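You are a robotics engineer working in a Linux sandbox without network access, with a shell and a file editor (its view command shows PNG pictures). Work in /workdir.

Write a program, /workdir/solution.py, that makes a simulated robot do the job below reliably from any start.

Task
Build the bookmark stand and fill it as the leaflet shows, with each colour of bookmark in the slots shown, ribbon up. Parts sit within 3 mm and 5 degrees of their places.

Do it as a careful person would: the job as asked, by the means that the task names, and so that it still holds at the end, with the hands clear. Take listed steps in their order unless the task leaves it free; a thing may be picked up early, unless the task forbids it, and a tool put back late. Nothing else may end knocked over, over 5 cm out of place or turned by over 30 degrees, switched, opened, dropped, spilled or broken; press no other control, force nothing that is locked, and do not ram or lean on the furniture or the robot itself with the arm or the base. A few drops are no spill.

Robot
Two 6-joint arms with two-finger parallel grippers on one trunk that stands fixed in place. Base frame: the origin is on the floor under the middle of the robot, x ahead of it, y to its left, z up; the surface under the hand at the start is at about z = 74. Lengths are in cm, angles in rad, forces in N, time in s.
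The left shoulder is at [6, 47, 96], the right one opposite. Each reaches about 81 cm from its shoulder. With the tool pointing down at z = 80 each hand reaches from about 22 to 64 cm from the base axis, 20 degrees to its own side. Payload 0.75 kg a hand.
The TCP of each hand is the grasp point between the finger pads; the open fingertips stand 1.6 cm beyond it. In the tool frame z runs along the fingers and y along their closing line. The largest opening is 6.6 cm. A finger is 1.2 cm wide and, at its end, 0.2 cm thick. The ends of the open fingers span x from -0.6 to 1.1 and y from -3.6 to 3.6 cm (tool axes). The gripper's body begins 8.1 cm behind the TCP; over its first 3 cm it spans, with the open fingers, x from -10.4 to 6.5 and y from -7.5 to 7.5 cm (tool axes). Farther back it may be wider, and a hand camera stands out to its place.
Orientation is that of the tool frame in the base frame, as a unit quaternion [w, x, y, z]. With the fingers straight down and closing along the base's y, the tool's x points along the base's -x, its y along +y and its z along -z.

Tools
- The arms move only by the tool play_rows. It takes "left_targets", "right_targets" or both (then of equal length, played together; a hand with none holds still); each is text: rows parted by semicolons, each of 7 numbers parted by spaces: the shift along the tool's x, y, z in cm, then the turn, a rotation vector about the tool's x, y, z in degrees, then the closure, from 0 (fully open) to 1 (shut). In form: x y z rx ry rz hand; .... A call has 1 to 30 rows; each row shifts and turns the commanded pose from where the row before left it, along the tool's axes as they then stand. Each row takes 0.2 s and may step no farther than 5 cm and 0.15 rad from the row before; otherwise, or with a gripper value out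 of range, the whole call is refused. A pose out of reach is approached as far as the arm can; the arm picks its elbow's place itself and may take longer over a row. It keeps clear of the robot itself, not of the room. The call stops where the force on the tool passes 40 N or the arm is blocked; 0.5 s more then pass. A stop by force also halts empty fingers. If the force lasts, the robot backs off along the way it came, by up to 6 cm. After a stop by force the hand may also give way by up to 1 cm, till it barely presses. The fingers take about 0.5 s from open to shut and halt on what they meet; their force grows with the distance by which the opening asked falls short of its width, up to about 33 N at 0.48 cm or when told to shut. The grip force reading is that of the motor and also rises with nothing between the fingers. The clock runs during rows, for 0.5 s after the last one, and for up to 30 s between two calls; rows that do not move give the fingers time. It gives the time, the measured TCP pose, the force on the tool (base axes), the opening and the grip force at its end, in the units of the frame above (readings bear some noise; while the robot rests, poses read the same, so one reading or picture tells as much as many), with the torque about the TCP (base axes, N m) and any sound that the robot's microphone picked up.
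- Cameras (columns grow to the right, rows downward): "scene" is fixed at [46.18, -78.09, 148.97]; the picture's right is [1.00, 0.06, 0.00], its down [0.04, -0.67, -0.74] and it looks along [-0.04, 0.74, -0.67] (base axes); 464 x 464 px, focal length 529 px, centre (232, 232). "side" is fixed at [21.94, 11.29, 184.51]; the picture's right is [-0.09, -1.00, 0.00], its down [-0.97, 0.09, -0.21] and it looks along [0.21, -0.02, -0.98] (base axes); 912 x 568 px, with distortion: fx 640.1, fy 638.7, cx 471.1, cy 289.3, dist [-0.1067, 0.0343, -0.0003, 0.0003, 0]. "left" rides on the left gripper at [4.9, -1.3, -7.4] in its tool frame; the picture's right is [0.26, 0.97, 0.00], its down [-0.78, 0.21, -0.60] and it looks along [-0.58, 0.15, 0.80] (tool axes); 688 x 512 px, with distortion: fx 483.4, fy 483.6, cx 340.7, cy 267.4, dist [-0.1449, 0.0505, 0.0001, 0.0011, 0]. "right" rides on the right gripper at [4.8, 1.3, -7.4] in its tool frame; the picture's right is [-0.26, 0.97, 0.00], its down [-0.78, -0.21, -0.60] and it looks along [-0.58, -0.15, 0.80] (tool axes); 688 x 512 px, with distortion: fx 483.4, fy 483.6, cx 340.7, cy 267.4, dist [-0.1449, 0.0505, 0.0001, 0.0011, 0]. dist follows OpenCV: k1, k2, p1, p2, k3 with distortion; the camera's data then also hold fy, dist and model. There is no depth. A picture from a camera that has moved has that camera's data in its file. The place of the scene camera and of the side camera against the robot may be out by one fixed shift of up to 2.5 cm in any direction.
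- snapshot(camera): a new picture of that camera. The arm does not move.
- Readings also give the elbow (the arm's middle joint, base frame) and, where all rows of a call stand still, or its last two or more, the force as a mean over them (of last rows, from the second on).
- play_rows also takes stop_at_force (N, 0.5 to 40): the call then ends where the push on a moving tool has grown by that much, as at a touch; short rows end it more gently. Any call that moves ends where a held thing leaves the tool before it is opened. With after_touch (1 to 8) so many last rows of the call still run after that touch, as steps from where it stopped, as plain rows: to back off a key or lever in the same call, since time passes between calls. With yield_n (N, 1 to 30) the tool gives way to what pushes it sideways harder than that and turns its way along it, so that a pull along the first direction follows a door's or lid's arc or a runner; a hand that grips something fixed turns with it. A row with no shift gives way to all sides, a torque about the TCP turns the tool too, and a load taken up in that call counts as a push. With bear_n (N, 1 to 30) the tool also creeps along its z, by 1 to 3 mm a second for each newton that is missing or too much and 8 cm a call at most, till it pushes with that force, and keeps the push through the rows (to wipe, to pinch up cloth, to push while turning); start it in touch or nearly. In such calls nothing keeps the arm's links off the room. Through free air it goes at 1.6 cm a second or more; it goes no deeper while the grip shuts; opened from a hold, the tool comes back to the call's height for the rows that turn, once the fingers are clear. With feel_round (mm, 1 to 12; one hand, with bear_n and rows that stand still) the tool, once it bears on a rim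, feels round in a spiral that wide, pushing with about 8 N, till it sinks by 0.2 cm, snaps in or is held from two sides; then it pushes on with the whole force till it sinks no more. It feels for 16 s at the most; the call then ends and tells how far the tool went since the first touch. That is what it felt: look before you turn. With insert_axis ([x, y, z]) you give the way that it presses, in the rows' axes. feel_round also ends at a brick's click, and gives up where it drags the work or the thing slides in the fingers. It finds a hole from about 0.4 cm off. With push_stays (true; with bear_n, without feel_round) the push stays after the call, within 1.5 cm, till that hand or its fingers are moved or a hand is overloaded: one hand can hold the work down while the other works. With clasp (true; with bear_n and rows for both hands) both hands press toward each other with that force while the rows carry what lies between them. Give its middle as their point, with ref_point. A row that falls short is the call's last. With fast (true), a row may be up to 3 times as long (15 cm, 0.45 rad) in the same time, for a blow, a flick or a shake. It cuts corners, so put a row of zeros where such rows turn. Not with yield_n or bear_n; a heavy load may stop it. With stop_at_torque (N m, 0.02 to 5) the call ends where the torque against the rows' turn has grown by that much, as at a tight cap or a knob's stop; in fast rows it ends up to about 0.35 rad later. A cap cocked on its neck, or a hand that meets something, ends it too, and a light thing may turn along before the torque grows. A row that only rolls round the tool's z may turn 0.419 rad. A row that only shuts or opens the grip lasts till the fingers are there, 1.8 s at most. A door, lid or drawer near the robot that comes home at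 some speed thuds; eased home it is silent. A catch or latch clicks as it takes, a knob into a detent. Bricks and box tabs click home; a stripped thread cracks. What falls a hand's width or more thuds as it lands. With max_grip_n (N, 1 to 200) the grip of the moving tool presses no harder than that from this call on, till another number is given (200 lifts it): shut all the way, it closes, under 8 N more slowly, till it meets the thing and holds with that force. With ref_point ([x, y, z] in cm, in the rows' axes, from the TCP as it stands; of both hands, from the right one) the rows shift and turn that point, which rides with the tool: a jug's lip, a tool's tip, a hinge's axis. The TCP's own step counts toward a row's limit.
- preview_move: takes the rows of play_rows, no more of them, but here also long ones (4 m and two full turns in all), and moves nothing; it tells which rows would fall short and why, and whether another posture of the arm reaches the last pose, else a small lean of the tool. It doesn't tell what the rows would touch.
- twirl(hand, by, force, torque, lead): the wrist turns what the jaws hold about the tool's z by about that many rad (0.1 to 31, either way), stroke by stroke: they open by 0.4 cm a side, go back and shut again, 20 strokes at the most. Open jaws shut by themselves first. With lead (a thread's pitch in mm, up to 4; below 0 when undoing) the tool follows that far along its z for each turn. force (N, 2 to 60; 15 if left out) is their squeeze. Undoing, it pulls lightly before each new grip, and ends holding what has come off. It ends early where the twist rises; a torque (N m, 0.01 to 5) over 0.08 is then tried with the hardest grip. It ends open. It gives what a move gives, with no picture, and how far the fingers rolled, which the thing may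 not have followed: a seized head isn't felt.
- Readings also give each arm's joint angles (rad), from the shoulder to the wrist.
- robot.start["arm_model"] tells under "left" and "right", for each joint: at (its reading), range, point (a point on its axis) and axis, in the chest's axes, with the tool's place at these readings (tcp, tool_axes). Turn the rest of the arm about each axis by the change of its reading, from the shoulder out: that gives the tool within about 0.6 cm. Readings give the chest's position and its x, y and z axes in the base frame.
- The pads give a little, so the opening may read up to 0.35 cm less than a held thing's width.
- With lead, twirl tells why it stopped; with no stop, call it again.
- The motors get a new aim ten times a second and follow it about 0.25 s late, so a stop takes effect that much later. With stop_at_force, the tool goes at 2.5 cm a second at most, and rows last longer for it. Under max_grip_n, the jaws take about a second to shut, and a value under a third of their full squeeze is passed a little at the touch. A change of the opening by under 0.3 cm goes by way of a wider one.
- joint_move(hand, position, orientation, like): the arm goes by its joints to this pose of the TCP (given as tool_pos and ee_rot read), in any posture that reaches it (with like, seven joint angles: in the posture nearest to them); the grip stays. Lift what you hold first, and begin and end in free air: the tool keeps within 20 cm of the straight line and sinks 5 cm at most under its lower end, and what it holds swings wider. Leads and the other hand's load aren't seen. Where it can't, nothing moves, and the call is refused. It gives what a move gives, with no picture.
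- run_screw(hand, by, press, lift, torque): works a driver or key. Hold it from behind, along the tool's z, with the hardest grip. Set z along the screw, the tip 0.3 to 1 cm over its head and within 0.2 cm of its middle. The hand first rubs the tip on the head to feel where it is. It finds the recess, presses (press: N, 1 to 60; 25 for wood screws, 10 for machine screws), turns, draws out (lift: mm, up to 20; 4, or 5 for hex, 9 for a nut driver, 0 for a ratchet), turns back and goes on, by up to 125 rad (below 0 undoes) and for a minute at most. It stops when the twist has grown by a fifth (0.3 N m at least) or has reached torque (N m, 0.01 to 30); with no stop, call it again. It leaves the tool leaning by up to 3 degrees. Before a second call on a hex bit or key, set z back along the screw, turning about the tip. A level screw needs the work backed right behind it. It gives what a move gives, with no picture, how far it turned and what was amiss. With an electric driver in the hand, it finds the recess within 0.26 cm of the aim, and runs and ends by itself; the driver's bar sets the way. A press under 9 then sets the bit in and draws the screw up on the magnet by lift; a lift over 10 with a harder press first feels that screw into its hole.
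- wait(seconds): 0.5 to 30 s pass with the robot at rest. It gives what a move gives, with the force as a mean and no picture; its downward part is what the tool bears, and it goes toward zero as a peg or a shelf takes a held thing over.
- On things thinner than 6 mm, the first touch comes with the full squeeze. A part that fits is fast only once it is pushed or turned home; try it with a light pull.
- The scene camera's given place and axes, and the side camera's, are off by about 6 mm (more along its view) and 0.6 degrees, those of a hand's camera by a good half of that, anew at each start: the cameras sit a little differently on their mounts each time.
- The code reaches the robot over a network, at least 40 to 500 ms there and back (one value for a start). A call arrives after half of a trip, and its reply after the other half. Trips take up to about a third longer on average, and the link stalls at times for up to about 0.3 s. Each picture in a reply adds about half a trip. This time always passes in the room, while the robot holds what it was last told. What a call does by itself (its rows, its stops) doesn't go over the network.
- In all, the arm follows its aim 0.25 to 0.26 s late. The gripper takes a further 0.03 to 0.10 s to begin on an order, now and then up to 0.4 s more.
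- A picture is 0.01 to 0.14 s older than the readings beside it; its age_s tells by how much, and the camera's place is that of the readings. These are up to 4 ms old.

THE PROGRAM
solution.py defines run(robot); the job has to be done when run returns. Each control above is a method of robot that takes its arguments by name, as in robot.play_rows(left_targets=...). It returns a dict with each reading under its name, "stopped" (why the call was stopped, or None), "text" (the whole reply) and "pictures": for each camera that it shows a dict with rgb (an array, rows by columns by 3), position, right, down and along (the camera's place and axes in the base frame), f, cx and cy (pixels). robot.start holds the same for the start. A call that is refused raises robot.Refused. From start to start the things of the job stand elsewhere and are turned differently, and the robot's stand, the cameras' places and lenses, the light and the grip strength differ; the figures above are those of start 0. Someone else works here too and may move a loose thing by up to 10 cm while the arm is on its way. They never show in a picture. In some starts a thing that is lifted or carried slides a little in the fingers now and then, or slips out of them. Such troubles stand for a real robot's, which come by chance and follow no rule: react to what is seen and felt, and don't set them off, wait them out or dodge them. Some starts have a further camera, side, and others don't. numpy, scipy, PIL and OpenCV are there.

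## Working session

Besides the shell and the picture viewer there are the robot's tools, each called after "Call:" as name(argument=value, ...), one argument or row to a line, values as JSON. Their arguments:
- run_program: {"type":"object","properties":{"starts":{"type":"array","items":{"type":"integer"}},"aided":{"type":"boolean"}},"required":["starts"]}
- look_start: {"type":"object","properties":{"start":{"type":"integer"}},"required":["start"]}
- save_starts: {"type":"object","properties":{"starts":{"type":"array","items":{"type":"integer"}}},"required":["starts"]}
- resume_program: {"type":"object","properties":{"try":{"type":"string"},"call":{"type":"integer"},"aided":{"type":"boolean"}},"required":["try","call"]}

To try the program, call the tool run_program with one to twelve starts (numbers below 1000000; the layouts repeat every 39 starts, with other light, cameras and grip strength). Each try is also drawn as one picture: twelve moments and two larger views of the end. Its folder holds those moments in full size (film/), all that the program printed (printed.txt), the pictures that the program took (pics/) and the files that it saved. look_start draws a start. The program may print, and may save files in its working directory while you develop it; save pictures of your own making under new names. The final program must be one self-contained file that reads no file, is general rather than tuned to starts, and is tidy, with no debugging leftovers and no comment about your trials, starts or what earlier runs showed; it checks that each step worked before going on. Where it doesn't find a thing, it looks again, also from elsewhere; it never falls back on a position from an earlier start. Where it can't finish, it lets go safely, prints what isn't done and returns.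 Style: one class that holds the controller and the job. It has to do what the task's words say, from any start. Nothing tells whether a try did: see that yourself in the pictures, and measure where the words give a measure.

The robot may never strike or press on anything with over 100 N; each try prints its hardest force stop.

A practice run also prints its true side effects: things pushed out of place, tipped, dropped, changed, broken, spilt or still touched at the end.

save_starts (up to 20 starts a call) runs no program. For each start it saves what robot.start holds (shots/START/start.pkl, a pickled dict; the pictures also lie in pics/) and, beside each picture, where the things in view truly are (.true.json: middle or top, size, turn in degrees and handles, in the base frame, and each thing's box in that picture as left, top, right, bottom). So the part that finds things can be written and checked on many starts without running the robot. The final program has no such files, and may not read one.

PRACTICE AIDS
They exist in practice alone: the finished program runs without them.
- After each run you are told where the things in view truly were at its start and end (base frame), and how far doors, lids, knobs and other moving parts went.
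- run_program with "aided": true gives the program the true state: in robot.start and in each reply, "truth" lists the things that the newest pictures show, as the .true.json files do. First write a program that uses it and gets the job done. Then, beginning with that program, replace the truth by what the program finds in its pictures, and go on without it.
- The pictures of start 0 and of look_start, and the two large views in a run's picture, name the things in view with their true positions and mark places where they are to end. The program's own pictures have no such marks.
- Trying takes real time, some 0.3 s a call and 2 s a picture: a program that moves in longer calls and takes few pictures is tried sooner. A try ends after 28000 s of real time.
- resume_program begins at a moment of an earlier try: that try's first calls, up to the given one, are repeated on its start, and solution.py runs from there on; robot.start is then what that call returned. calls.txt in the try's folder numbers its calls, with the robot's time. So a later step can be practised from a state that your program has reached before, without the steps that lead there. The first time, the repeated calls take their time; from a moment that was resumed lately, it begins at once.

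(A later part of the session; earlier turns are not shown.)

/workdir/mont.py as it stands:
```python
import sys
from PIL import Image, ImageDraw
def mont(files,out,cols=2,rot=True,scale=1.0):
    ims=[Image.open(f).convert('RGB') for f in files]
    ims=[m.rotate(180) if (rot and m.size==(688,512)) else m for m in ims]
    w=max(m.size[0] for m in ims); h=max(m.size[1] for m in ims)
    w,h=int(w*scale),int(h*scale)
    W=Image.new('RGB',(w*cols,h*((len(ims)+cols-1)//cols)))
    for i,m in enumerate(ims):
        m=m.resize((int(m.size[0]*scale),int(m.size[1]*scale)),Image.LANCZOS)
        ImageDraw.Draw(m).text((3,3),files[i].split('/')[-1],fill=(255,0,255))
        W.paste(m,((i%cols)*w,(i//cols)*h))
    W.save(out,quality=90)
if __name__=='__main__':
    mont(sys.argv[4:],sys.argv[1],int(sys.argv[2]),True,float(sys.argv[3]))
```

View /workdir/my/m.jpg

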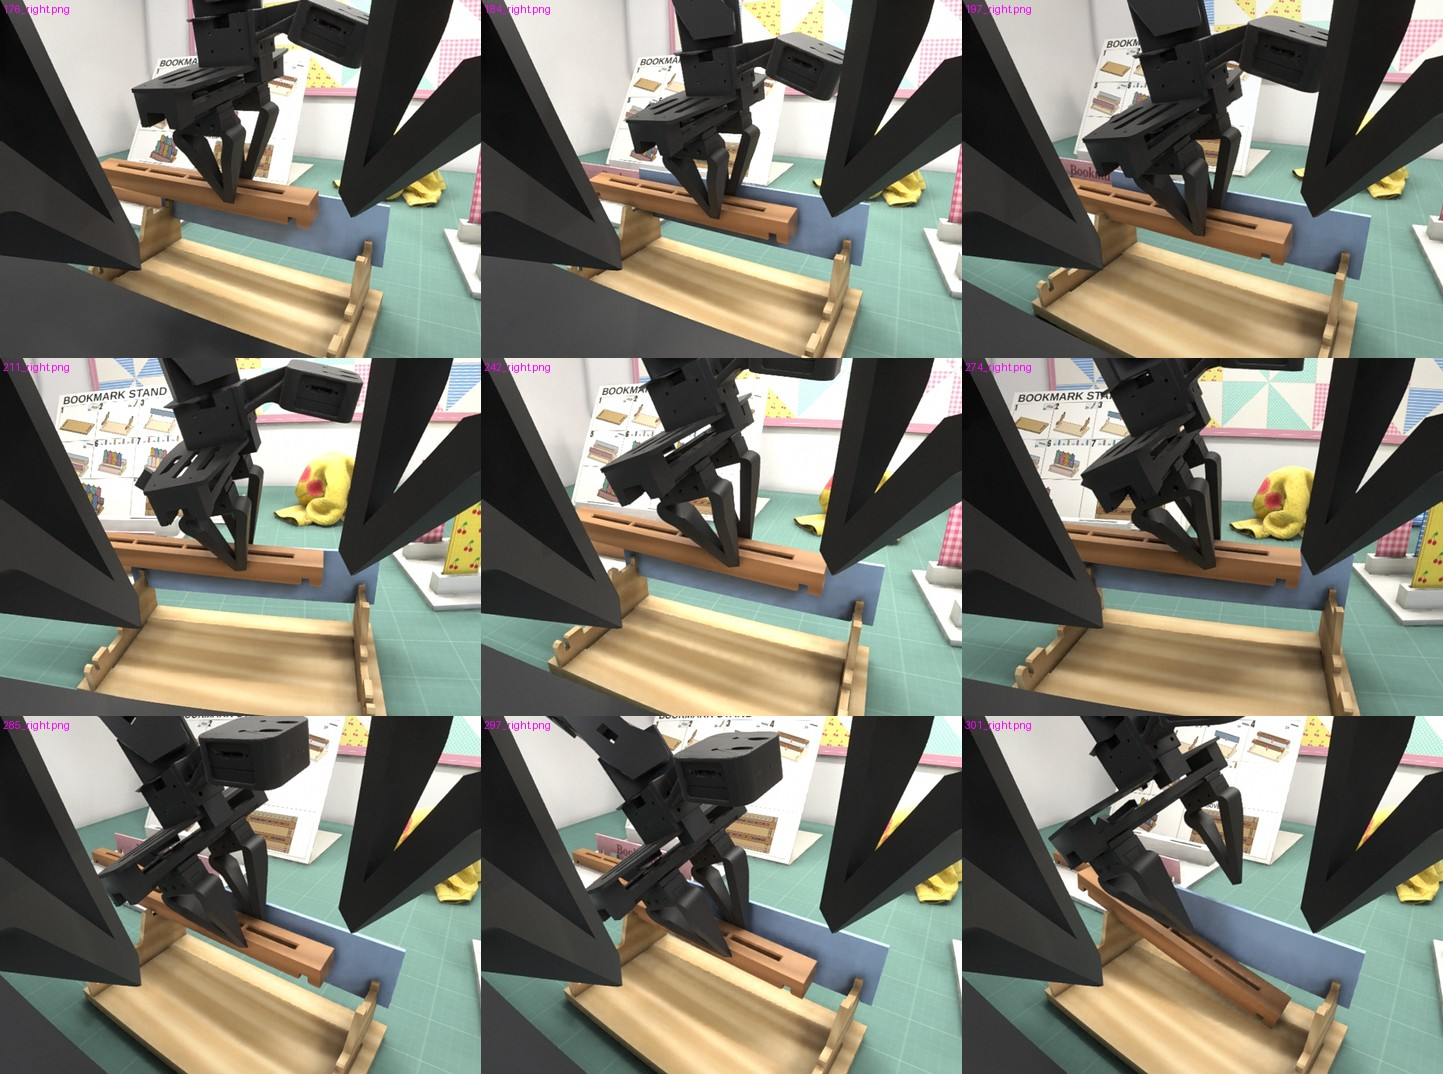

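View /workdir/my/m2.jpg

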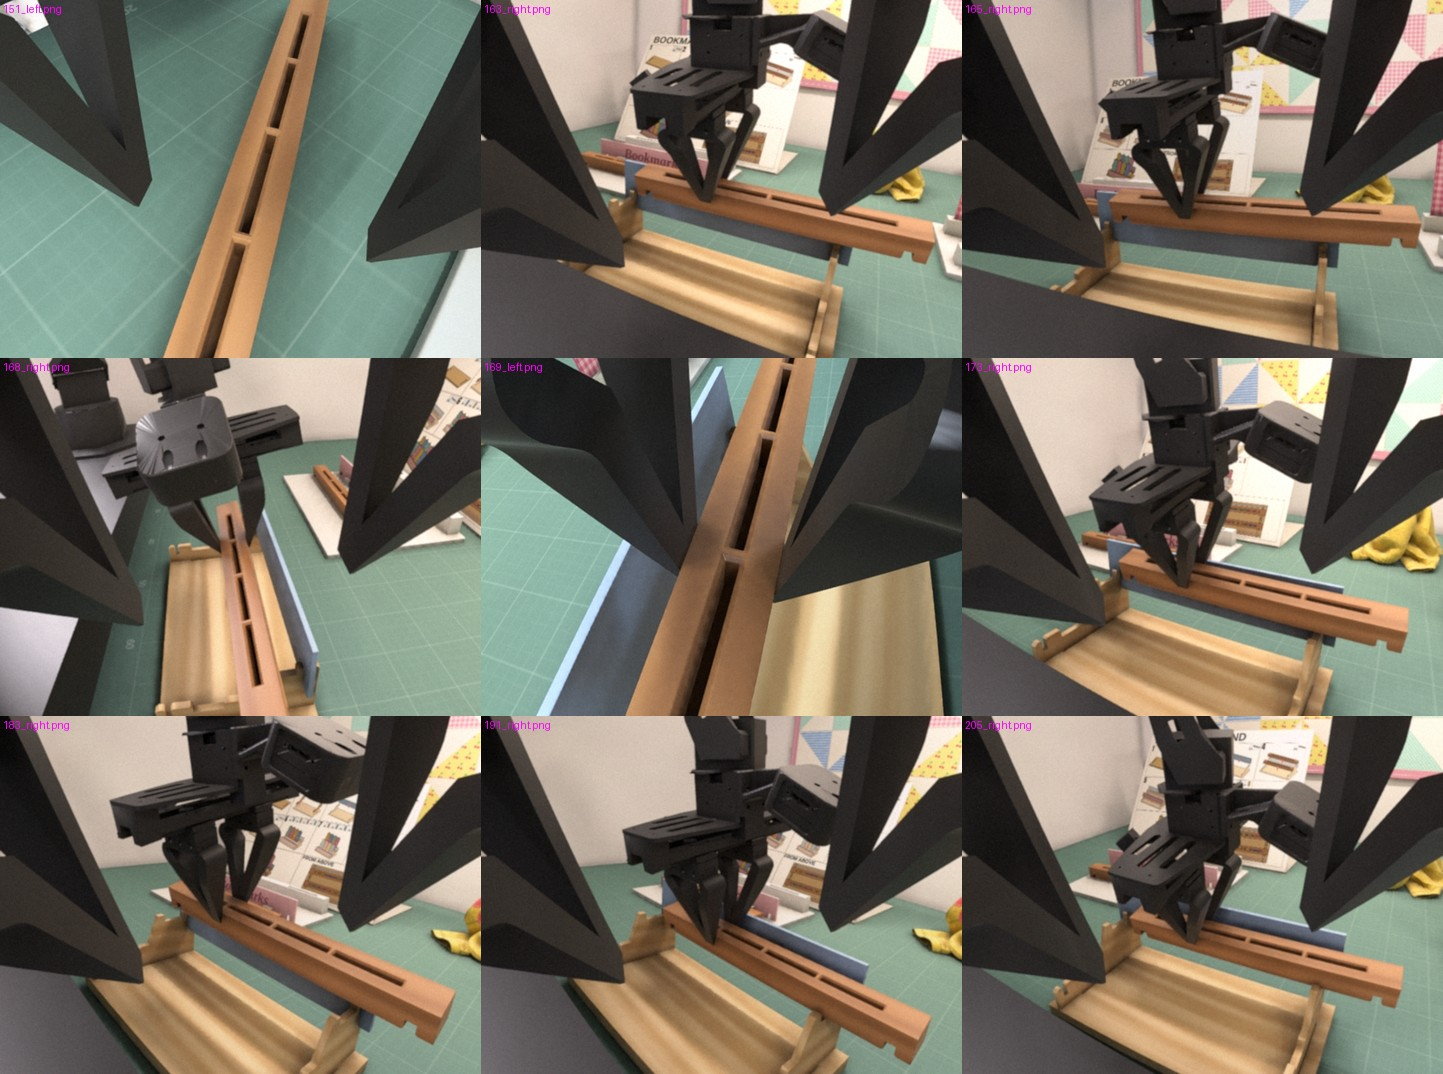

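```bash
cd /workdir/dev; cat vis.py; cat rep.py
```

```text
from parts import *
#---
# ---------------------------------------------------------------- pictures

# Each material is a stretch in (log red/green, log blue/green), from pale to deep, and a width.
MAT = np.array([-0.223, -0.154], np.float32)
COLOURS = {
    "mat": ((-0.27, -0.15), (-0.19, -0.15), 0.05),
    "white": ((-0.07, -0.13), (0.05, -0.09), 0.06),
    "grey": ((-0.1, -0.13), (0.05, -0.07), 0.12),
    "pine": ((-0.01, -0.25), (0.2, -0.48), 0.075),
    "ply": ((0.08, -0.3), (0.26, -0.6), 0.075),
    "orange": ((0.29, -0.35), (0.55, -0.7), 0.07),
    "rose": ((0.16, -0.06), (0.4, -0.03), 0.07),
    "sky": ((-0.06, 0.02), (-0.14, 0.16), 0.06),
    "green": ((-0.17, -0.19), (-0.52, -0.17), 0.07),
    "pink": ((0.17, -0.05), (0.62, 0.13), 0.08),
    "yellow": ((0.08, -0.7), (0.13, -1.5), 0.11),
    "blue": ((-0.18, 0.07), (-0.44, 0.32), 0.08),
}
BLOOM = 0.5  # pixels by which blur and exposure may swell or shrink an outline


def likeness(chroma, colour):
    """From 0 to 1, how well chroma values fit a colour, or any of several parted by spaces. Glare fits all by half."""
    best = 0.6 * chroma[..., 2] * (colour != "mat")
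    for name in colour.split():
        pale, deep, width = (np.float32(value) for value in COLOURS[name])
        run, offset = deep - pale, chroma[..., :2] - pale
        offset = offset - np.clip(offset @ run / (run @ run), 0, 1)[..., None] * run
        best = np.maximum(best, np.exp(-0.5 * (offset[..., 0] ** 2 + offset[..., 1] ** 2) / width ** 2))
    return best


def camera_pose(picture):
    axes = np.array([picture["right"], picture["down"], picture["along"]]).T
    return frame(picture["position"], Rotation.from_matrix(axes).as_matrix())


def develop(picture, cast):
    """Shading, chroma and the robot's dark parts; the mat's known colour gives the colour cast."""
    rgb = picture["rgb"].astype(np.float32)
    soft = cv2.GaussianBlur(rgb, (0, 0), 1.2)
    logs = np.log(soft + 2)
    chroma = logs[..., ::2] - logs[..., 1:2]
    lit = (soft[::4, ::4, 1] > 75) & (soft[::4, ::4, 1] < 245)
    some, greens = chroma[::4, ::4][lit], soft[::4, ::4, 1][lit]
    middle, light = (MAT, 140.0) if cast is None else (MAT + cast.tint, cast.light)
    for radius in (0.13, 0.09, 0.05) if cast is None else (0.06, 0.04):
        near = norm(some - middle, axis=1) < radius
        if near.sum() > 1500:
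            middle, light = np.median(some[near], 0), np.median(greens[near])
    chroma = chroma - (middle - MAT)
    dark = (soft[..., 1] < 0.58 * light) & (norm(chroma - np.float32([-0.02, -0.1]), axis=2) < 0.15)
    dark = cv2.morphologyEx(dark.astype(np.uint8), cv2.MORPH_CLOSE, np.ones((5, 5)))
    _, labels, stats, _ = cv2.connectedComponentsWithStats(cv2.morphologyEx(dark, cv2.MORPH_OPEN, np.ones((9, 9))))
    covered = ((stats[:, 4] > 5000)[labels] & (labels > 0)).astype(np.uint8)
    glare = np.clip((soft.min(2) - 200) / 30, 0, 1)
    return Record(shade=cv2.GaussianBlur(16 * np.sqrt(rgb), (0, 0), 0.8), chroma=np.dstack([chroma, glare]),
                  covered=covered, cast=Record(tint=middle - MAT, light=light),
                  focal=np.array([picture["f"], picture.get("fy", picture["f"])]),
                  centre=np.array([picture["cx"], picture["cy"]]), size=np.array(rgb.shape[1::-1]),
                  distortion=picture.get("dist", np.zeros(5)))


def project(view, points):
    """Pixels of points given in the camera's axes; those well out of its view go far off the picture."""
    depth = np.maximum(points[..., 2], 1e-3)
    x, y = np.clip(points[..., 0] / depth, -2, 2), np.clip(points[..., 1] / depth, -2, 2)
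    k1, k2, p1, p2 = view.distortion[:4]
    r2 = x * x + y * y
    gain = 1 + k1 * r2 + k2 * r2 * r2 + 2 * p1 * y + 2 * p2 * x
    return np.stack([x * gain + p2 * r2, y * gain + p1 * r2], -1) * view.focal + view.centre


def in_picture(view, pixels, border=3):
    return ((pixels > border) & (pixels < view.size - 1 - border)).all(-1)


def pick(image, pixels):
    index = np.clip(np.rint(pixels).astype(int), 0, np.array(image.shape[1::-1]) - 1)
    return image[index[..., 1], index[..., 0]]


def hidden(points, scene):
    """Which points lie behind a solid of the scene, a list of shapes and poses in the camera's axes."""
    behind = np.zeros(len(points), bool)
    for body, pose in scene:
        if not len(body.low):
            continue
        eye, rays = inv(pose)[:3, 3], points @ pose[:3, :3] + 1e-9
        index = np.arange(len(points))
        for low, high in ((body.low.min(0)[None], body.high.max(0)[None]), (body.low + 0.02, body.high - 0.02)):
            a, b = (low - eye) / rays[index, None], (high - eye) / rays[index, None]
            enter, leave = np.minimum(a, b).max(2), np.maximum(a, b).min(2)
            index = index[((enter < leave) & (enter < 1) & (leave > 0)).any(1)]
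        behind[index] = True
    return behind


def visible_edges(view, body, pose, scene):
    """The edge samples of a shape that the camera sees, with the normal in the picture pointing off its face."""
    sight = inv(pose)[:3, 3] - body.points
    sight /= norm(sight, axis=1)[:, None]
    first, second = (sight * body.first).sum(1), (sight * body.second).sum(1)
    outline = np.minimum(first, second) < 0.02
    bulge = np.where(outline[:, None], np.abs(second)[:, None] * body.first + np.abs(first)[:, None] * body.second,
                     body.first + body.second)
    bulge /= norm(bulge, axis=1)[:, None] + 1e-9
    points = apply(pose, body.points + body.rounding * (bulge - body.first - body.second))
    pixels = project(view, points)
    striped = (np.abs(body.along[:, 0]) > 0.9) & (body.colour == "blue")
    turned_up = ((np.where(body.convex, np.maximum(first, second), np.minimum(first, second)) > 0.02)
                 & (np.abs((sight * body.along).sum(1)) < 0.995) & (outline | ~striped))
    index = np.flatnonzero(turned_up & in_picture(view, pixels) & (pick(view.covered, pixels) == 0))
    share = len(index) / max(turned_up.sum(), 1)
    index = index[~hidden(points[index], scene)]
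    points, pixels = points[index], pixels[index]
    slope = np.stack([project(view, points + 1e-3 * axis) - pixels for axis in np.eye(3)], 2) * 1e3
    along = np.einsum("nij,nj->ni", slope, body.along[index] @ pose[:3, :3].T)
    length = norm(along, axis=1)
    normal = along[:, ::-1] * (-1, 1) / length[:, None]
    gradient = np.einsum("nij,ni->nj", slope, normal)
    off_face = np.where((first > second)[index, None], body.second[index], body.first[index]) @ pose[:3, :3].T
    sign = np.where((gradient * off_face).sum(1) < 0, -1, 1)[:, None]
    return Record(points=points, pixels=pixels, normal=normal * sign, gradient=gradient * sign,
                  outline=outline[index], share=share, striped=striped[index],
                  weight=body.weight[index] * np.minimum(1, length / 15))


def edge_profiles(view, edges, colour, reach):
    """Across each edge sample: the contrast, how much it looks like an edge, and how the colours fit."""
    steps = np.arange(-reach - 3, reach + 4)[None, :, None]
    line = edges.pixels[:, None] + steps * edges.normal[:, None]
    along = (edges.normal[:, ::-1] * (-1, 1))[:, None]

    def read(image, shift=0):
        return cv2.remap(image, (line + shift * along).astype(np.float32), None, cv2.INTER_LINEAR,
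                         borderMode=cv2.BORDER_REPLICATE)

    before, after = read(view.shade, -1.5), read(view.shade, 1.5)
    mean = (before + read(view.shade) + after) / 3
    contrast = norm(mean[:, 4:-2] - mean[:, 2:-4], axis=2) / 2
    clean = np.maximum(contrast - 0.4 * norm(before - after, axis=2)[:, 3:-3], 0)
    like = likeness(read(view.chroma), colour)
    inner, outer = np.maximum(like[:, :-6], like[:, 1:-5]), like[:, 6:]
    fitting = (0.3 + 0.7 * inner) * (1 - 0.4 * outer * edges.outline[:, None])
    if edges.striped.any():  # a blue bookmark's stripes look like its ends, so these are told by where the blue stops
        blue = cv2.morphologyEx(cv2.blur(mean[..., 2] - mean[..., 0], (3, 1)), cv2.MORPH_CLOSE, np.ones((1, 7)))
        drop = (np.maximum(blue[:, 2:-4] - blue[:, 4:-2], 0)[edges.striped] / 12) ** 2
        contrast[edges.striped], clean[edges.striped], fitting[edges.striped] = drop, drop, 1
    strength = 0.7 * clean ** 2 / (clean ** 2 + 4) + 0.3 * clean / (clean + 12)
    strength[(pick(view.covered, line) > 0)[:, 3:-3] | ~in_picture(view, line)[:, 3:-3]] = 0.15
    return contrast, strength, strength * fitting, inner


def scatter_search(appeal, weight, slopes, doubt, offset, rng):
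    """The twist within the doubt that puts most edge samples on edges, by ever narrower random draws."""
    reach = appeal.shape[1] // 2
    some = rng.permutation(len(appeal))[:350]
    appeal, slopes = appeal[some].astype(np.float32), slopes[some]
    weight = weight[some] * min(weight.sum(), 80) / weight[some].sum()
    rows, firmness = np.arange(len(some)) * appeal.shape[1], inv(doubt)
    best, cloud = -offset[None], 1.5 * doubt
    for blur in reach / 9 * 0.7 ** np.arange(7):
        draws = best[rng.integers(len(best), size=1000)] + rng.normal(size=(1000, 6)) @ np.linalg.cholesky(cloud).T
        draws[:len(best)] = best
        columns = np.clip(draws @ slopes.T + reach + 0.5, 0, 2 * reach).astype(np.int32)
        score = cv2.GaussianBlur(appeal, (0, 1), max(blur, 0.6)).ravel()[rows + columns] @ weight
        score -= 0.25 * (((draws + offset) @ firmness) * (draws + offset)).sum(1)
        best = draws[np.argsort(-score)[:30]]
        cloud = 0.6 * np.cov(best.T) + 0.04 * cloud
    return best[0]


def fit_edges(view, members, pose, doubt, scene, rng):
    """Fits a rigid group of shapes, expected at a pose in the camera's axes, to the picture's edges."""
    offset, fit = np.zeros(6), None
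    for stage in range(5):
        placed = [(body, pose @ twist(offset) @ local) for body, local in members]
        groups = [(body, visible_edges(view, body, where, scene + placed)) for body, where in placed]
        groups = [(body, edges) for body, edges in groups if len(edges.points)]
        if sum(edges.weight.sum() for _, edges in groups) < 6:
            return None
        points, gradient, weight, outline = (np.concatenate([getattr(edges, key) for _, edges in groups])
                                             for key in ("points", "gradient", "weight", "outline"))
        slopes = np.hstack([gradient, np.cross(points, gradient)]) @ adjoint(pose @ twist(offset))
        blur = np.percentile(np.sqrt(((slopes @ doubt) * slopes).sum(1)), 90)
        wide = stage == 0 and blur > 1.2 or stage == 1 and blur > 8
        reach = int(np.clip(3.5 * blur, 6, 14 if stage else 100)) if wide else 3
        contrast, strength, appeal, inner = (np.concatenate(part) for part in zip(
            *(edge_profiles(view, edges, body.colour, reach) for body, edges in groups)))
        if wide:
            narrowed = doubt if stage == 0 else inv(inv(doubt) + slopes.T @ slopes / (6 * len(slopes)))
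            step = scatter_search(appeal, weight, slopes, narrowed, 0 * offset, rng)
            offset = untwist(twist(offset) @ twist(step))
            continue
        peaks = (contrast[:, 1:-1] >= contrast[:, 2:]) & (contrast[:, 1:-1] > contrast[:, :-2])
        rows = np.arange(len(peaks))
        at = 1 + np.argmax(peaks * appeal[:, 1:-1] * np.exp(-np.arange(1 - reach, reach) ** 2 / 8), 1)
        found = peaks[rows, at - 1]
        low, top, high = (contrast[rows, at + k] for k in (-1, 0, 1))
        miss = np.where(found, at - reach + 0.5 * (low - high) / np.minimum(low - 2 * top + high, -1e-6), 0)
        step = np.zeros(6)
        for width in (1.5, 1.0, 0.8, 0.8):
            trust = weight * found * appeal[rows, at] / (1 + ((miss - slopes @ step) / width) ** 2) ** 2
            swelling = trust * outline / np.sqrt(trust @ outline + BLOOM ** -2)
            pull = slopes.T * trust - np.outer(slopes.T @ swelling, swelling)
            information = pull @ slopes
            step = np.linalg.solve(information + inv(doubt), pull @ miss - inv(doubt) @ offset)
        offset = untwist(twist(offset) @ twist(step))
        on_edge = found & (strength[rows, at] > 0.3) & (np.abs(miss - slopes @ step) < 1.1)
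        settled = fit is not None or np.abs(slopes @ step).max() < 0.7
        across = weight[:, None] * slopes[:, :3] ** 2 / (slopes[:, :3] ** 2).sum(1)[:, None]
        fit = Record(pose=pose @ twist(offset), information=information, amount=weight.sum(),
                     weakest=((on_edge @ across + 1.5) / (across.sum(0) + 3)).min(),
                     edges=np.average(on_edge, weights=weight), colour=np.average(inner[:, reach], weights=weight),
                     share=sum(edges.share for _, edges in groups) / len(members),
                     surprise=np.sqrt(offset @ inv(doubt) @ offset))
        if settled:
            break
    return fit


def surface_points(body, count, rng):
    """Random points on the faces of a shape's boxes, the underside left out."""
    size = body.high - body.low
    area = (size.prod(1)[:, None] / size * (2, 2, 1)).ravel()
    box, axis = np.divmod(rng.choice(len(area), count, p=area / area.sum()), 3)
    where = rng.uniform(0.04, 0.96, (count, 3))
    where[np.arange(count), axis] = np.where(axis == 2, 1, rng.integers(2, size=count))
    return body.low[box] + where * size[box]


def paint(mask, view, corners):
    """Marks the outline of a convex solid, given in the camera's axes."""
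    if (corners[:, 2] > 1).all():
        cv2.fillConvexPoly(mask, cv2.convexHull(project(view, corners).astype(np.int32)), 1)


def search_colours(view, camera, taken, members, rest, rng, count):
    """The likeliest places on the table of a group of shapes that rests in a given attitude, by colour alone."""
    patches = [(body.colour, apply(rest @ local, surface_points(body, 16 if index else 90, rng)))
               for index, (body, local) in enumerate(members)]
    corners = apply(rest, members[0][0].points)
    low, high = corners.min(0), corners.max(0)
    ring = rng.uniform(-1, 1, (40, 2))
    ring[np.arange(40), np.arange(40) % 2] = np.where(np.arange(40) % 4 < 2, 1, -1)
    ring = np.c_[(low + high)[:2] / 2 + ring * ((high - low)[:2] / 2 + 2), np.full(40, low[2] + 0.5)]
    chroma, free = view.chroma[::2, ::2], (view.covered | taken)[::2, ::2] == 0
    like = {colour: likeness(chroma, colour) for colour in {"mat"} | {colour for colour, _ in patches}}
    strange = 1 - np.max([like[colour] for colour, _ in patches], 0)
    layers = [((like[colour] * (1 - like["mat"]) - 0.7 * like["mat"] - 0.25 * strange) * free, points)
              for colour, points in patches]
    layers.append((-like[patches[0][0]] * free, ring))

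    def look_up(image, points):
        pixels = project(view, apply(inv(camera), points))
        return pick(image, pixels / 2) * in_picture(view, pixels)

    def score(spots):
        rotations, shifts = turn("z", spots[:, 2:]).transpose(0, 2, 1), (spots * (1, 1, 0))[:, None]
        own, *riders, around = (look_up(image, points @ rotations + shifts).mean(1) for image, points in layers)
        riders = np.mean(riders or [own], 0)
        return 0.15 * (own + riders) + 0.7 * np.minimum(own, riders) + around

    spots = rng.uniform((18, -60, -180), (68, 65, 180), (40000, 3))
    anchors = rng.choice(patches[0][1], len(spots))
    anchors = np.einsum("nij,nj->ni", turn("z", spots[:, 2:]), anchors) + spots * (1, 1, 0)
    lure = 1e-6 + np.maximum(look_up(layers[0][0], anchors), 0).astype(float)
    spots = spots[rng.choice(len(spots), 2000, p=lure / lure.sum())] + rng.normal(size=(2000, 3)) * (1, 1, 10)
    marks = score(spots)
    found = []
    for _ in range(count):
        best = spots[np.argmax(marks)]
        for step in (3, 2, 1.2, 0.6, 0.3):
            draws = np.vstack([best, best + step * rng.normal(size=(120, 3)) * (1, 1, 3)])
            scores = score(draws)
            best = draws[np.argmax(scores)]
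        if scores.max() > 0.08:
            found.append(flat(best[0], best[1], 0, best[2]) @ rest)
        for spot in (best, spots[np.argmax(marks)]):
            marks[(norm(spots[:, :2] - spot[:2], axis=1) < 3) & (np.abs(wrap(spots[:, 2] - spot[2])) < 25)] = -np.inf
    return found
from show import *
import pickle,glob,sys,os
np.set_printoptions(linewidth=200,suppress=True,precision=2,legacy='1.25')
_st=pickle.load(open('/workdir/shots/0/start.pkl','rb'));_s0=BookmarkStand(Fake(_st))
class Rep(BookmarkStand):
    loud=True
    def note(s,*a):
        if not s.loud: return
        if a[0]=='cand': f=a[4];a=(a[0],a[1],'%.2f'%a[2],a[3][:2,3],'%.0f'%yaw_of(a[3]),f and 'e%.2f c%.2f sh%.2f su%.1f a%.0f w%.2f'%(f.edges,f.colour,f.share,f.surprise,f.amount,f.weakest))
        print(*a)
def rundir(r): return sorted(glob.glob('/workdir/runs/%s'%(r if '_' in r else '*_start'+r).replace('_s','_s').replace('_start','_').replace('_','_start')))[-1]
def nums(r): return [int(f[-8:-4]) for f in sorted(glob.glob(rundir(r)+'/st/*.pkl'))]
def restore(s,d):
    vars(s).update(d)
    for n,v in s.nodes.items():
        if v.shape: v.shape=Record(**{**vars(_s0.nodes[n].shape),'colour':v.shape})
        if getattr(v,'roll',0): v.shape=rolled(v.shape,v.roll)
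        v.tumbled=getattr(v,'tumbled',False) or n in RAILS and getattr(v,'fallen',False) or n in RAILS and bool(os.environ.get('FALLEN'))
def load(r,n):
    hand,d,p,truth=pickle.load(open(rundir(r)+'/st/%04d.pkl'%n,'rb'));p['rgb']=cv2.imdecode(p['rgb'],1)
    s=Rep.__new__(Rep);restore(s,pickle.loads(d));s.robot=Fake(_st);s.robot.pics[hand]=p;s.truth=truth
    return s,hand,p
def fits(v): return '; '.join('%s%s %.2f/%.2f/%.0f'%('' if f.good else '!',n.replace('bookmark ','bm'),f.edges,f.colour,f.amount) for n,f in v.fits.items())
if __name__=='__main__':
    ims=[];k=float(os.environ.get('K',.8));Rep.loud=bool(os.environ.get('V'))
    for a in sys.argv[1:]:
        if ':' in a: r,a=a.split(':')
        n=min(nums(r),key=lambda m:abs(m-int(a)));s,hand,p=load(r,n)
        v=s.snap(hand) if os.environ.get('PRIOR') else s.look(hand)
        if Rep.loud: print(n,hand,fits(v))
        im=p['rgb'][::-1,::-1].copy() if os.environ.get('RAW') else overlay(s,v,p['rgb'],max(1,k));cv2.putText(im,'%s:%d %s'%(r,n,hand[0]),(5,22),0,.7,(0,255,255),2);ims.append(im)
    save(grid(ims,min(len(ims),int(os.environ.get('C',2)))),k=min(1,k))
def moves(r):
    f=open(rundir(r)+'/moves.pkl','rb');out=[]
    while 1:
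        try: out.append(pickle.load(f))
        except EOFError: return out
```

```bash
cd /workdir; P=runs/036_start95/pics; Q=runs/036_start98/pics; python3 mont.py my/m.jpg 3 0.7 $P/006_left.png $P/161_left.png $P/163_left.png $Q/006_left.png $Q/142_left.png $Q/144_left.png $Q/149_left.png $P/127_left.png $P/101_left.png
```

```text
(no output)
```

View /workdir/my/m.jpg

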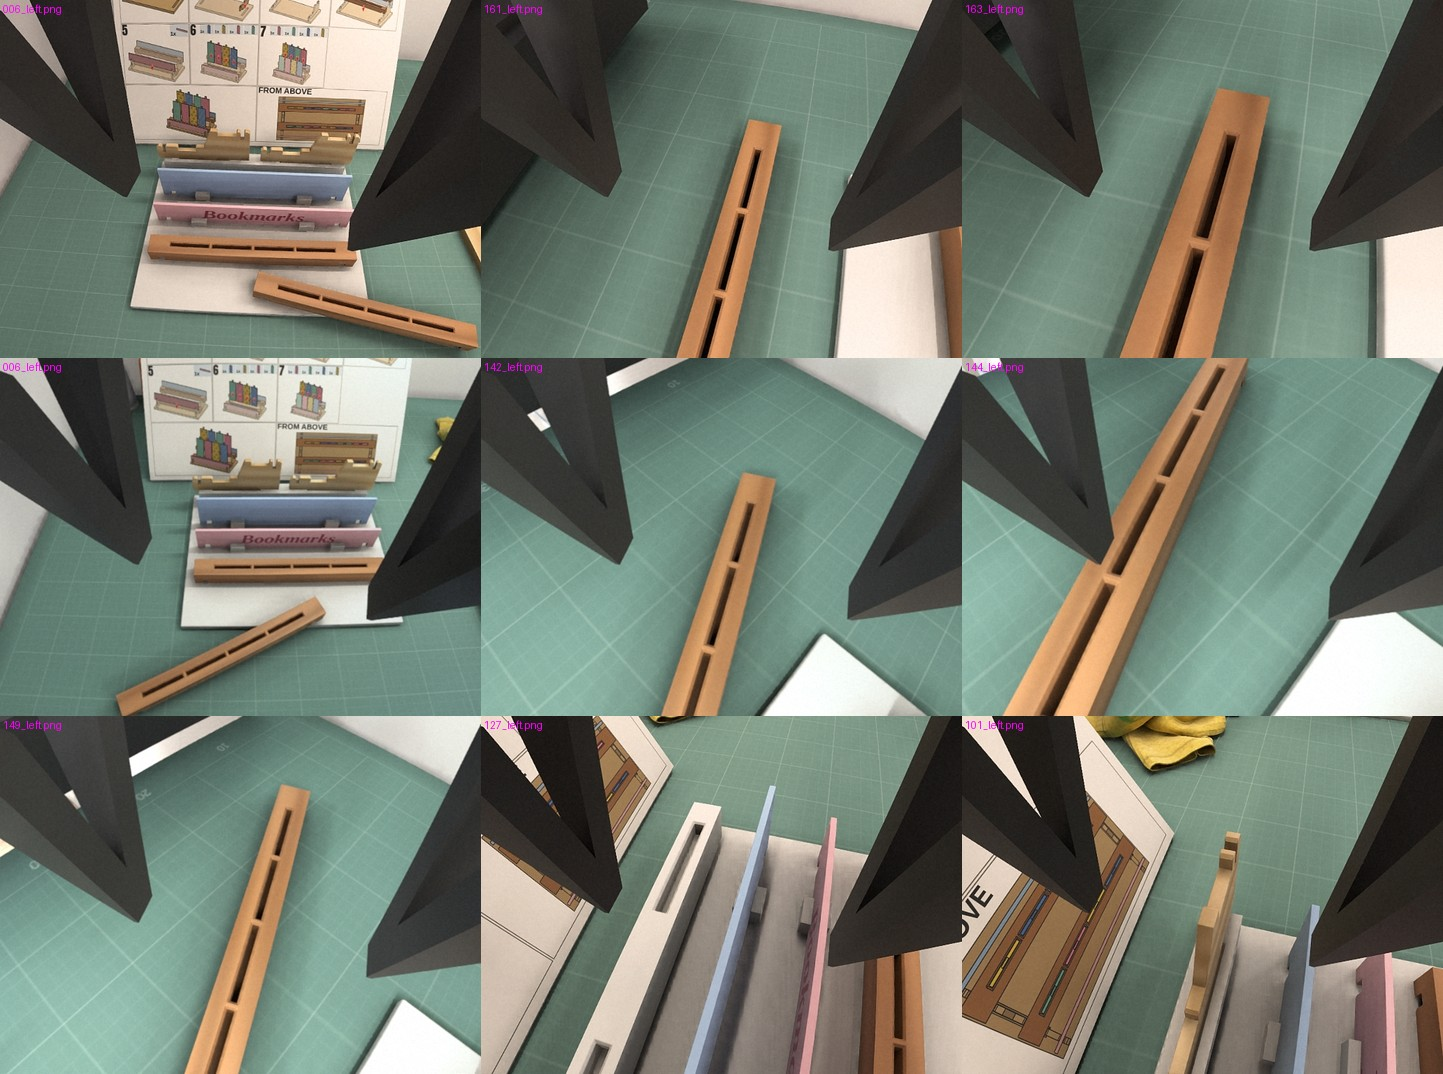

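```bash
cd /workdir/dev; cat show.py; cat ../runs/036_start91/pics/053_right.json; sed -n 1,122p parts.py
```

```text
from sol import *
def overlay(s,view,rgb,z=1,names=None):
    im=cv2.resize(rgb,None,fx=z,fy=z,interpolation=cv2.INTER_CUBIC);sc=s.scene(view)
    for n in names or s.things():
        e=visible_edges(view,s.nodes[n].shape,s.relative(n,view.camera),sc)
        f=view.fits.get(n);col=(0,0,255) if f is None else (255,0,255) if f.good else (255,0,0)
        for u in e.pixels: cv2.circle(im,tuple(np.rint(((u+.5)*z-.5)*16).astype(int)),12,col,-1,cv2.LINE_AA,4)
    return im[::-1,::-1].copy()
def dots(im,uv,col=(255,0,255),z=1,r=12):
    for u in uv: cv2.circle(im,tuple(np.rint(((u+.5)*z-.5)*16).astype(int)),r,col,-1,cv2.LINE_AA,4)
    return im
def grid(ims,cols):
    ims=list(ims)+[ims[0]*0]*(-len(ims)%cols)
    return np.vstack([np.hstack(ims[i:i+cols]) for i in range(0,len(ims),cols)])
def save(im,f='/workdir/my/m.jpg',k=1):
    if k!=1: im=cv2.resize(im,None,fx=k,fy=k,interpolation=cv2.INTER_AREA)
    cv2.imwrite(f,im[...,::-1])
class Fake:
    Refused=KeyboardInterrupt
    def __init__(s,start): s.start=start;s.pics=dict(start['pictures'])
    def snapshot(s,camera): return dict(pictures={camera:s.pics[camera]})
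def plot(series,w=1000,h=150,label=''):
    im=np.full((h,w,3),255,np.uint8);lo=min(np.min(s) for s in series);hi=max(np.max(s) for s in series)+1e-9
    for s,c in zip(series,[(0,0,0),(255,0,0),(0,0,255),(0,160,0)]):
        p=np.c_[np.linspace(5,w-5,len(s)),h-5-(np.array(s)-lo)/(hi-lo)*(h-10)];cv2.polylines(im,[(p*16).astype(np.int32)],False,c,1,cv2.LINE_AA,4)
    cv2.putText(im,'%s %.2f..%.2f'%(label,lo,hi),(5,14),0,.45,(0,0,0));im[-1]=128;return im
{"position": [29.18, -33.34, 93.31], "right": [-0.9713, 0.2295, -0.063], "down": [0.0257, 0.3647, 0.9307], "along": [0.2367, 0.9024, -0.3602], "f": 483.4, "cx": 340.7, "cy": 267.4, "fy": 483.6, "dist": [-0.1449, 0.0505, 0.0001, 0.0011, 0], "model": "radial", "age_s": 0.016}from geo import *
#---
TABLE = 74.0
WIDEST = 6.6
FINGERTIP = np.array([0.3, 0, 1.6])
BASE_TOP = 1.4
SIDE_X = 11.2
SLOTS = (-7.65, -2.55, 2.55, 7.65)
SLOT_FLOOR = 0.7
HALF_TURN = flat(0, 0, 0, 180)


def leaflet_steps():
    """What goes where on the base, in the leaflet's order. The sign's side is -y.

    The gates are the heights above its place at which an edge of the part has to find a slot or a notch.
    The back rail goes in slanted, so that a finger fits between it and the back board, and drops flat when let go.
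    The asides are the angles off the front from which the free hand may watch; the front row hides the back row.
    """
    rails = {"back": flat(0, 3.4, BASE_TOP + 4.0), "front": flat(0, -2.2, BASE_TOP + 0.8)}
    steps = [("right side", "side", flat(SIDE_X, 0, BASE_TOP, 90), [1.0]),
             ("left side", "side", flat(-SIDE_X, 0, BASE_TOP, 90), [1.0]),
             ("back board", "back board", flat(0, 5.4, BASE_TOP + 3.2), [2.4, 1.0]),
             ("back rail", "rail", rails["back"], [1.6, 0.8]),
             ("front rail", "rail", rails["front"], [1.6, 0.8]),
             ("sign", "sign", flat(0, -5.4, BASE_TOP + 0.2), [2.2, 1.0])]
    for row, colours in (("front", "green pink yellow blue"), ("back", "yellow blue green pink")):
        steps += [(f"{colour} bookmark of the {row} row", colour, rails[row] @ frame((x, 0, SLOT_FLOOR)), [1.5])
                  for x, colour in zip(SLOTS, colours.split())]
    hinge = apply(rails["back"], (0, -1.2, 0.8))
    slants = {"back rail": frame(hinge, turn("x", 12)) @ frame(-hinge)}
    return [Record(label=label, kind=kind, pose=pose, gates=gates, slant=slants.get(label, np.eye(4)),
                   asides=(135, 115, 20) if "back row" in label else (45, 20, 70), part=None, done=False)
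            for label, kind, pose, gates in steps]


def leading_points(name):
    """The two points of a part that have to find their way in."""
    x, z = {"side": (3.5, -1), "bookmark": (2.25, 0)}.get(name.split()[0], (SIDE_X, 0))
    return np.array([(-x, 0, z), (x, 0, z)])


def base_shape():
    edges = block(-12.8, 12.8, -6.5, 6.5, 0, BASE_TOP)
    solids = [(-10.86, 10.86, -6.5, 6.5, 0, BASE_TOP), (-12.8, 12.8, -6.5, -3.54, 0, BASE_TOP),
              (-12.8, 12.8, 3.54, 6.5, 0, BASE_TOP), (11.66, 12.8, -6.5, 6.5, 0, BASE_TOP),
              (-12.8, -11.66, -6.5, 6.5, 0, BASE_TOP)]
    for x in (-SIDE_X, SIDE_X):
        edges += rim(x - 0.34, x + 0.34, -3.54, 3.54, BASE_TOP - 0.13)
    return shape(edges, solids, "pine")


def side_shape():
    def notch(middle, half, floor, top):
        return [(middle + half + 0.12, top), (middle + half, top - 0.12), (middle + half, floor),
                (middle - half, floor), (middle - half, top - 0.12), (middle - half - 0.12, top)]

    outline = [(-6.4, 0), (-3.5, 0), (-3.5, -1), (3.5, -1), (3.5, 0), (6.4, 0), (6.4, 5.3), (6.1, 5.6),
               *notch(5.4, 0.25, 4.2, 5.6), *notch(3.4, 1.25, 4.8, 5.6), (1.3, 5.6), (0.2, 2.4),
               *notch(-2.2, 1.25, 1.6, 2.4), *notch(-5.4, 0.25, 1.2, 2.4), (-6.1, 2.4), (-6.4, 2.1)]
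    columns = [(-6.4, 6.4, 0, 1.2), (-3.5, 3.5, -1, 1.6), (-6.4, -5.65, 0, 2.25), (-5.15, -3.45, 0, 2.33),
               (-0.95, 6.4, 0, 2.33), (0.82, 6.4, 0, 4.2), (1.05, 5.15, 0, 4.8), (1.3, 2.15, 0, 5.53),
               (4.65, 5.15, 0, 5.53), (5.65, 6.4, 0, 5.35)]
    return shape(prism(outline, -0.3, 0.3), [(a, b, -0.3, 0.3, c, d) for a, b, c, d in columns], "ply", 0.2)


def notched(half, height, depth):
    """Edges and boxes of a cross piece with a notch for each side."""
    outline = [(-12.6, 0)]
    for x in (-SIDE_X, SIDE_X):
        outline += [(x - 0.47, 0), (x - 0.35, 0.12), (x - 0.35, depth),
                    (x + 0.35, depth), (x + 0.35, 0.12), (x + 0.47, 0)]
    outline += [(12.6, 0), (12.6, height), (-12.6, height)]
    spans = [(-12.6, 12.6, depth), (-10.8, 10.8, 0), (11.6, 12.6, 0), (-12.6, -11.6, 0)]
    return prism(outline, -half, half), [(a, b, -half, half, z, height) for a, b, z in spans]


def rail_shape():
    edges, _ = notched(1.2, 2.2, 0.8)
    solids = notched(1.2, 2.0, 0.8)[1] + [(-12.6, 12.6, 0.33, 1.2, 0.8, 2.2), (-12.6, 12.6, -1.2, -0.33, 0.8, 2.2)]
    for x in SLOTS:
        edges += rim(x - 2.3, x + 2.3, -0.2, 0.2, 2.07)
    return shape(edges, solids, "orange")


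def bookmark_shape(colour):
    edges = block(-2.25, 2.25, -0.15, 0.15, 0, 14) + block(-0.53, 0.53, -0.08, 0.08, 13.8, 15.35)
    solids = [(-2.21, 2.21, -0.12, 0.12, 0.03, 13.97), (-0.47, 0.47, -0.03, 0.03, 14, 15.3)]
    return shape(edges, solids, colour, rounding=0.08)


def blocks_shape(solids):
    return shape([edge for solid in solids for edge in block(*solid)], solids, "white", 0.4)


def rack_shape():
    clips = [(x - 1, x + 1, y + d - 0.3, y + d + 0.3, 0.8, 2.0)
             for x in (-7, 7) for y in (0.8, 5.0) for d in (-0.58, 0.58)]
    return blocks_shape([(-14, 14, -11, 11, 0, 0.8), (-12.7, 12.7, 8.3, 10.5, 0.8, 3.8)] + clips)


def holder_shape():
    return blocks_shape([(-13, 13, -7.5, 7.5, 0, 1.0)]
                        + [(-11.8, 11.8, y - 0.8, y + 0.8, 1.0, 3.2) for y in (-4.5, 4.5)])


def finger_corners(opening, side):
    """The last 3 cm of a finger in the tool frame: four corners at its end, four farther up."""
    corners = np.array([(-0.21, 0, 1.6), (0.81, 0, 1.6), (0.81, 0.16, 1.6), (-0.21, 0.16, 1.6),
                        (-1.15, 0.25, -1.4), (1.45, 0.25, -1.4), (1.45, 1.38, -1.4), (-1.15, 1.38, -1.4)])
    return (corners + (0, opening / 2, 0)) * (1, side, 1)


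def fingers_shape():
    """The outline of the open fingers as the hand's own camera sees it."""
    edges = []
    for side in (-1, 1):
        corners = finger_corners(WIDEST, side)
        inward, x, z = np.array([0.0, -side, 0]), np.array([1.0, 0, 0]), np.array([0.0, 0, 1])
        edges += [(corners[0], corners[1], inward, z, True), (corners[0], corners[4], inward, -x, True),
                  (corners[2], corners[6], x, -inward, True)]
    return shape(edges, [], "grey", 0.05)
```

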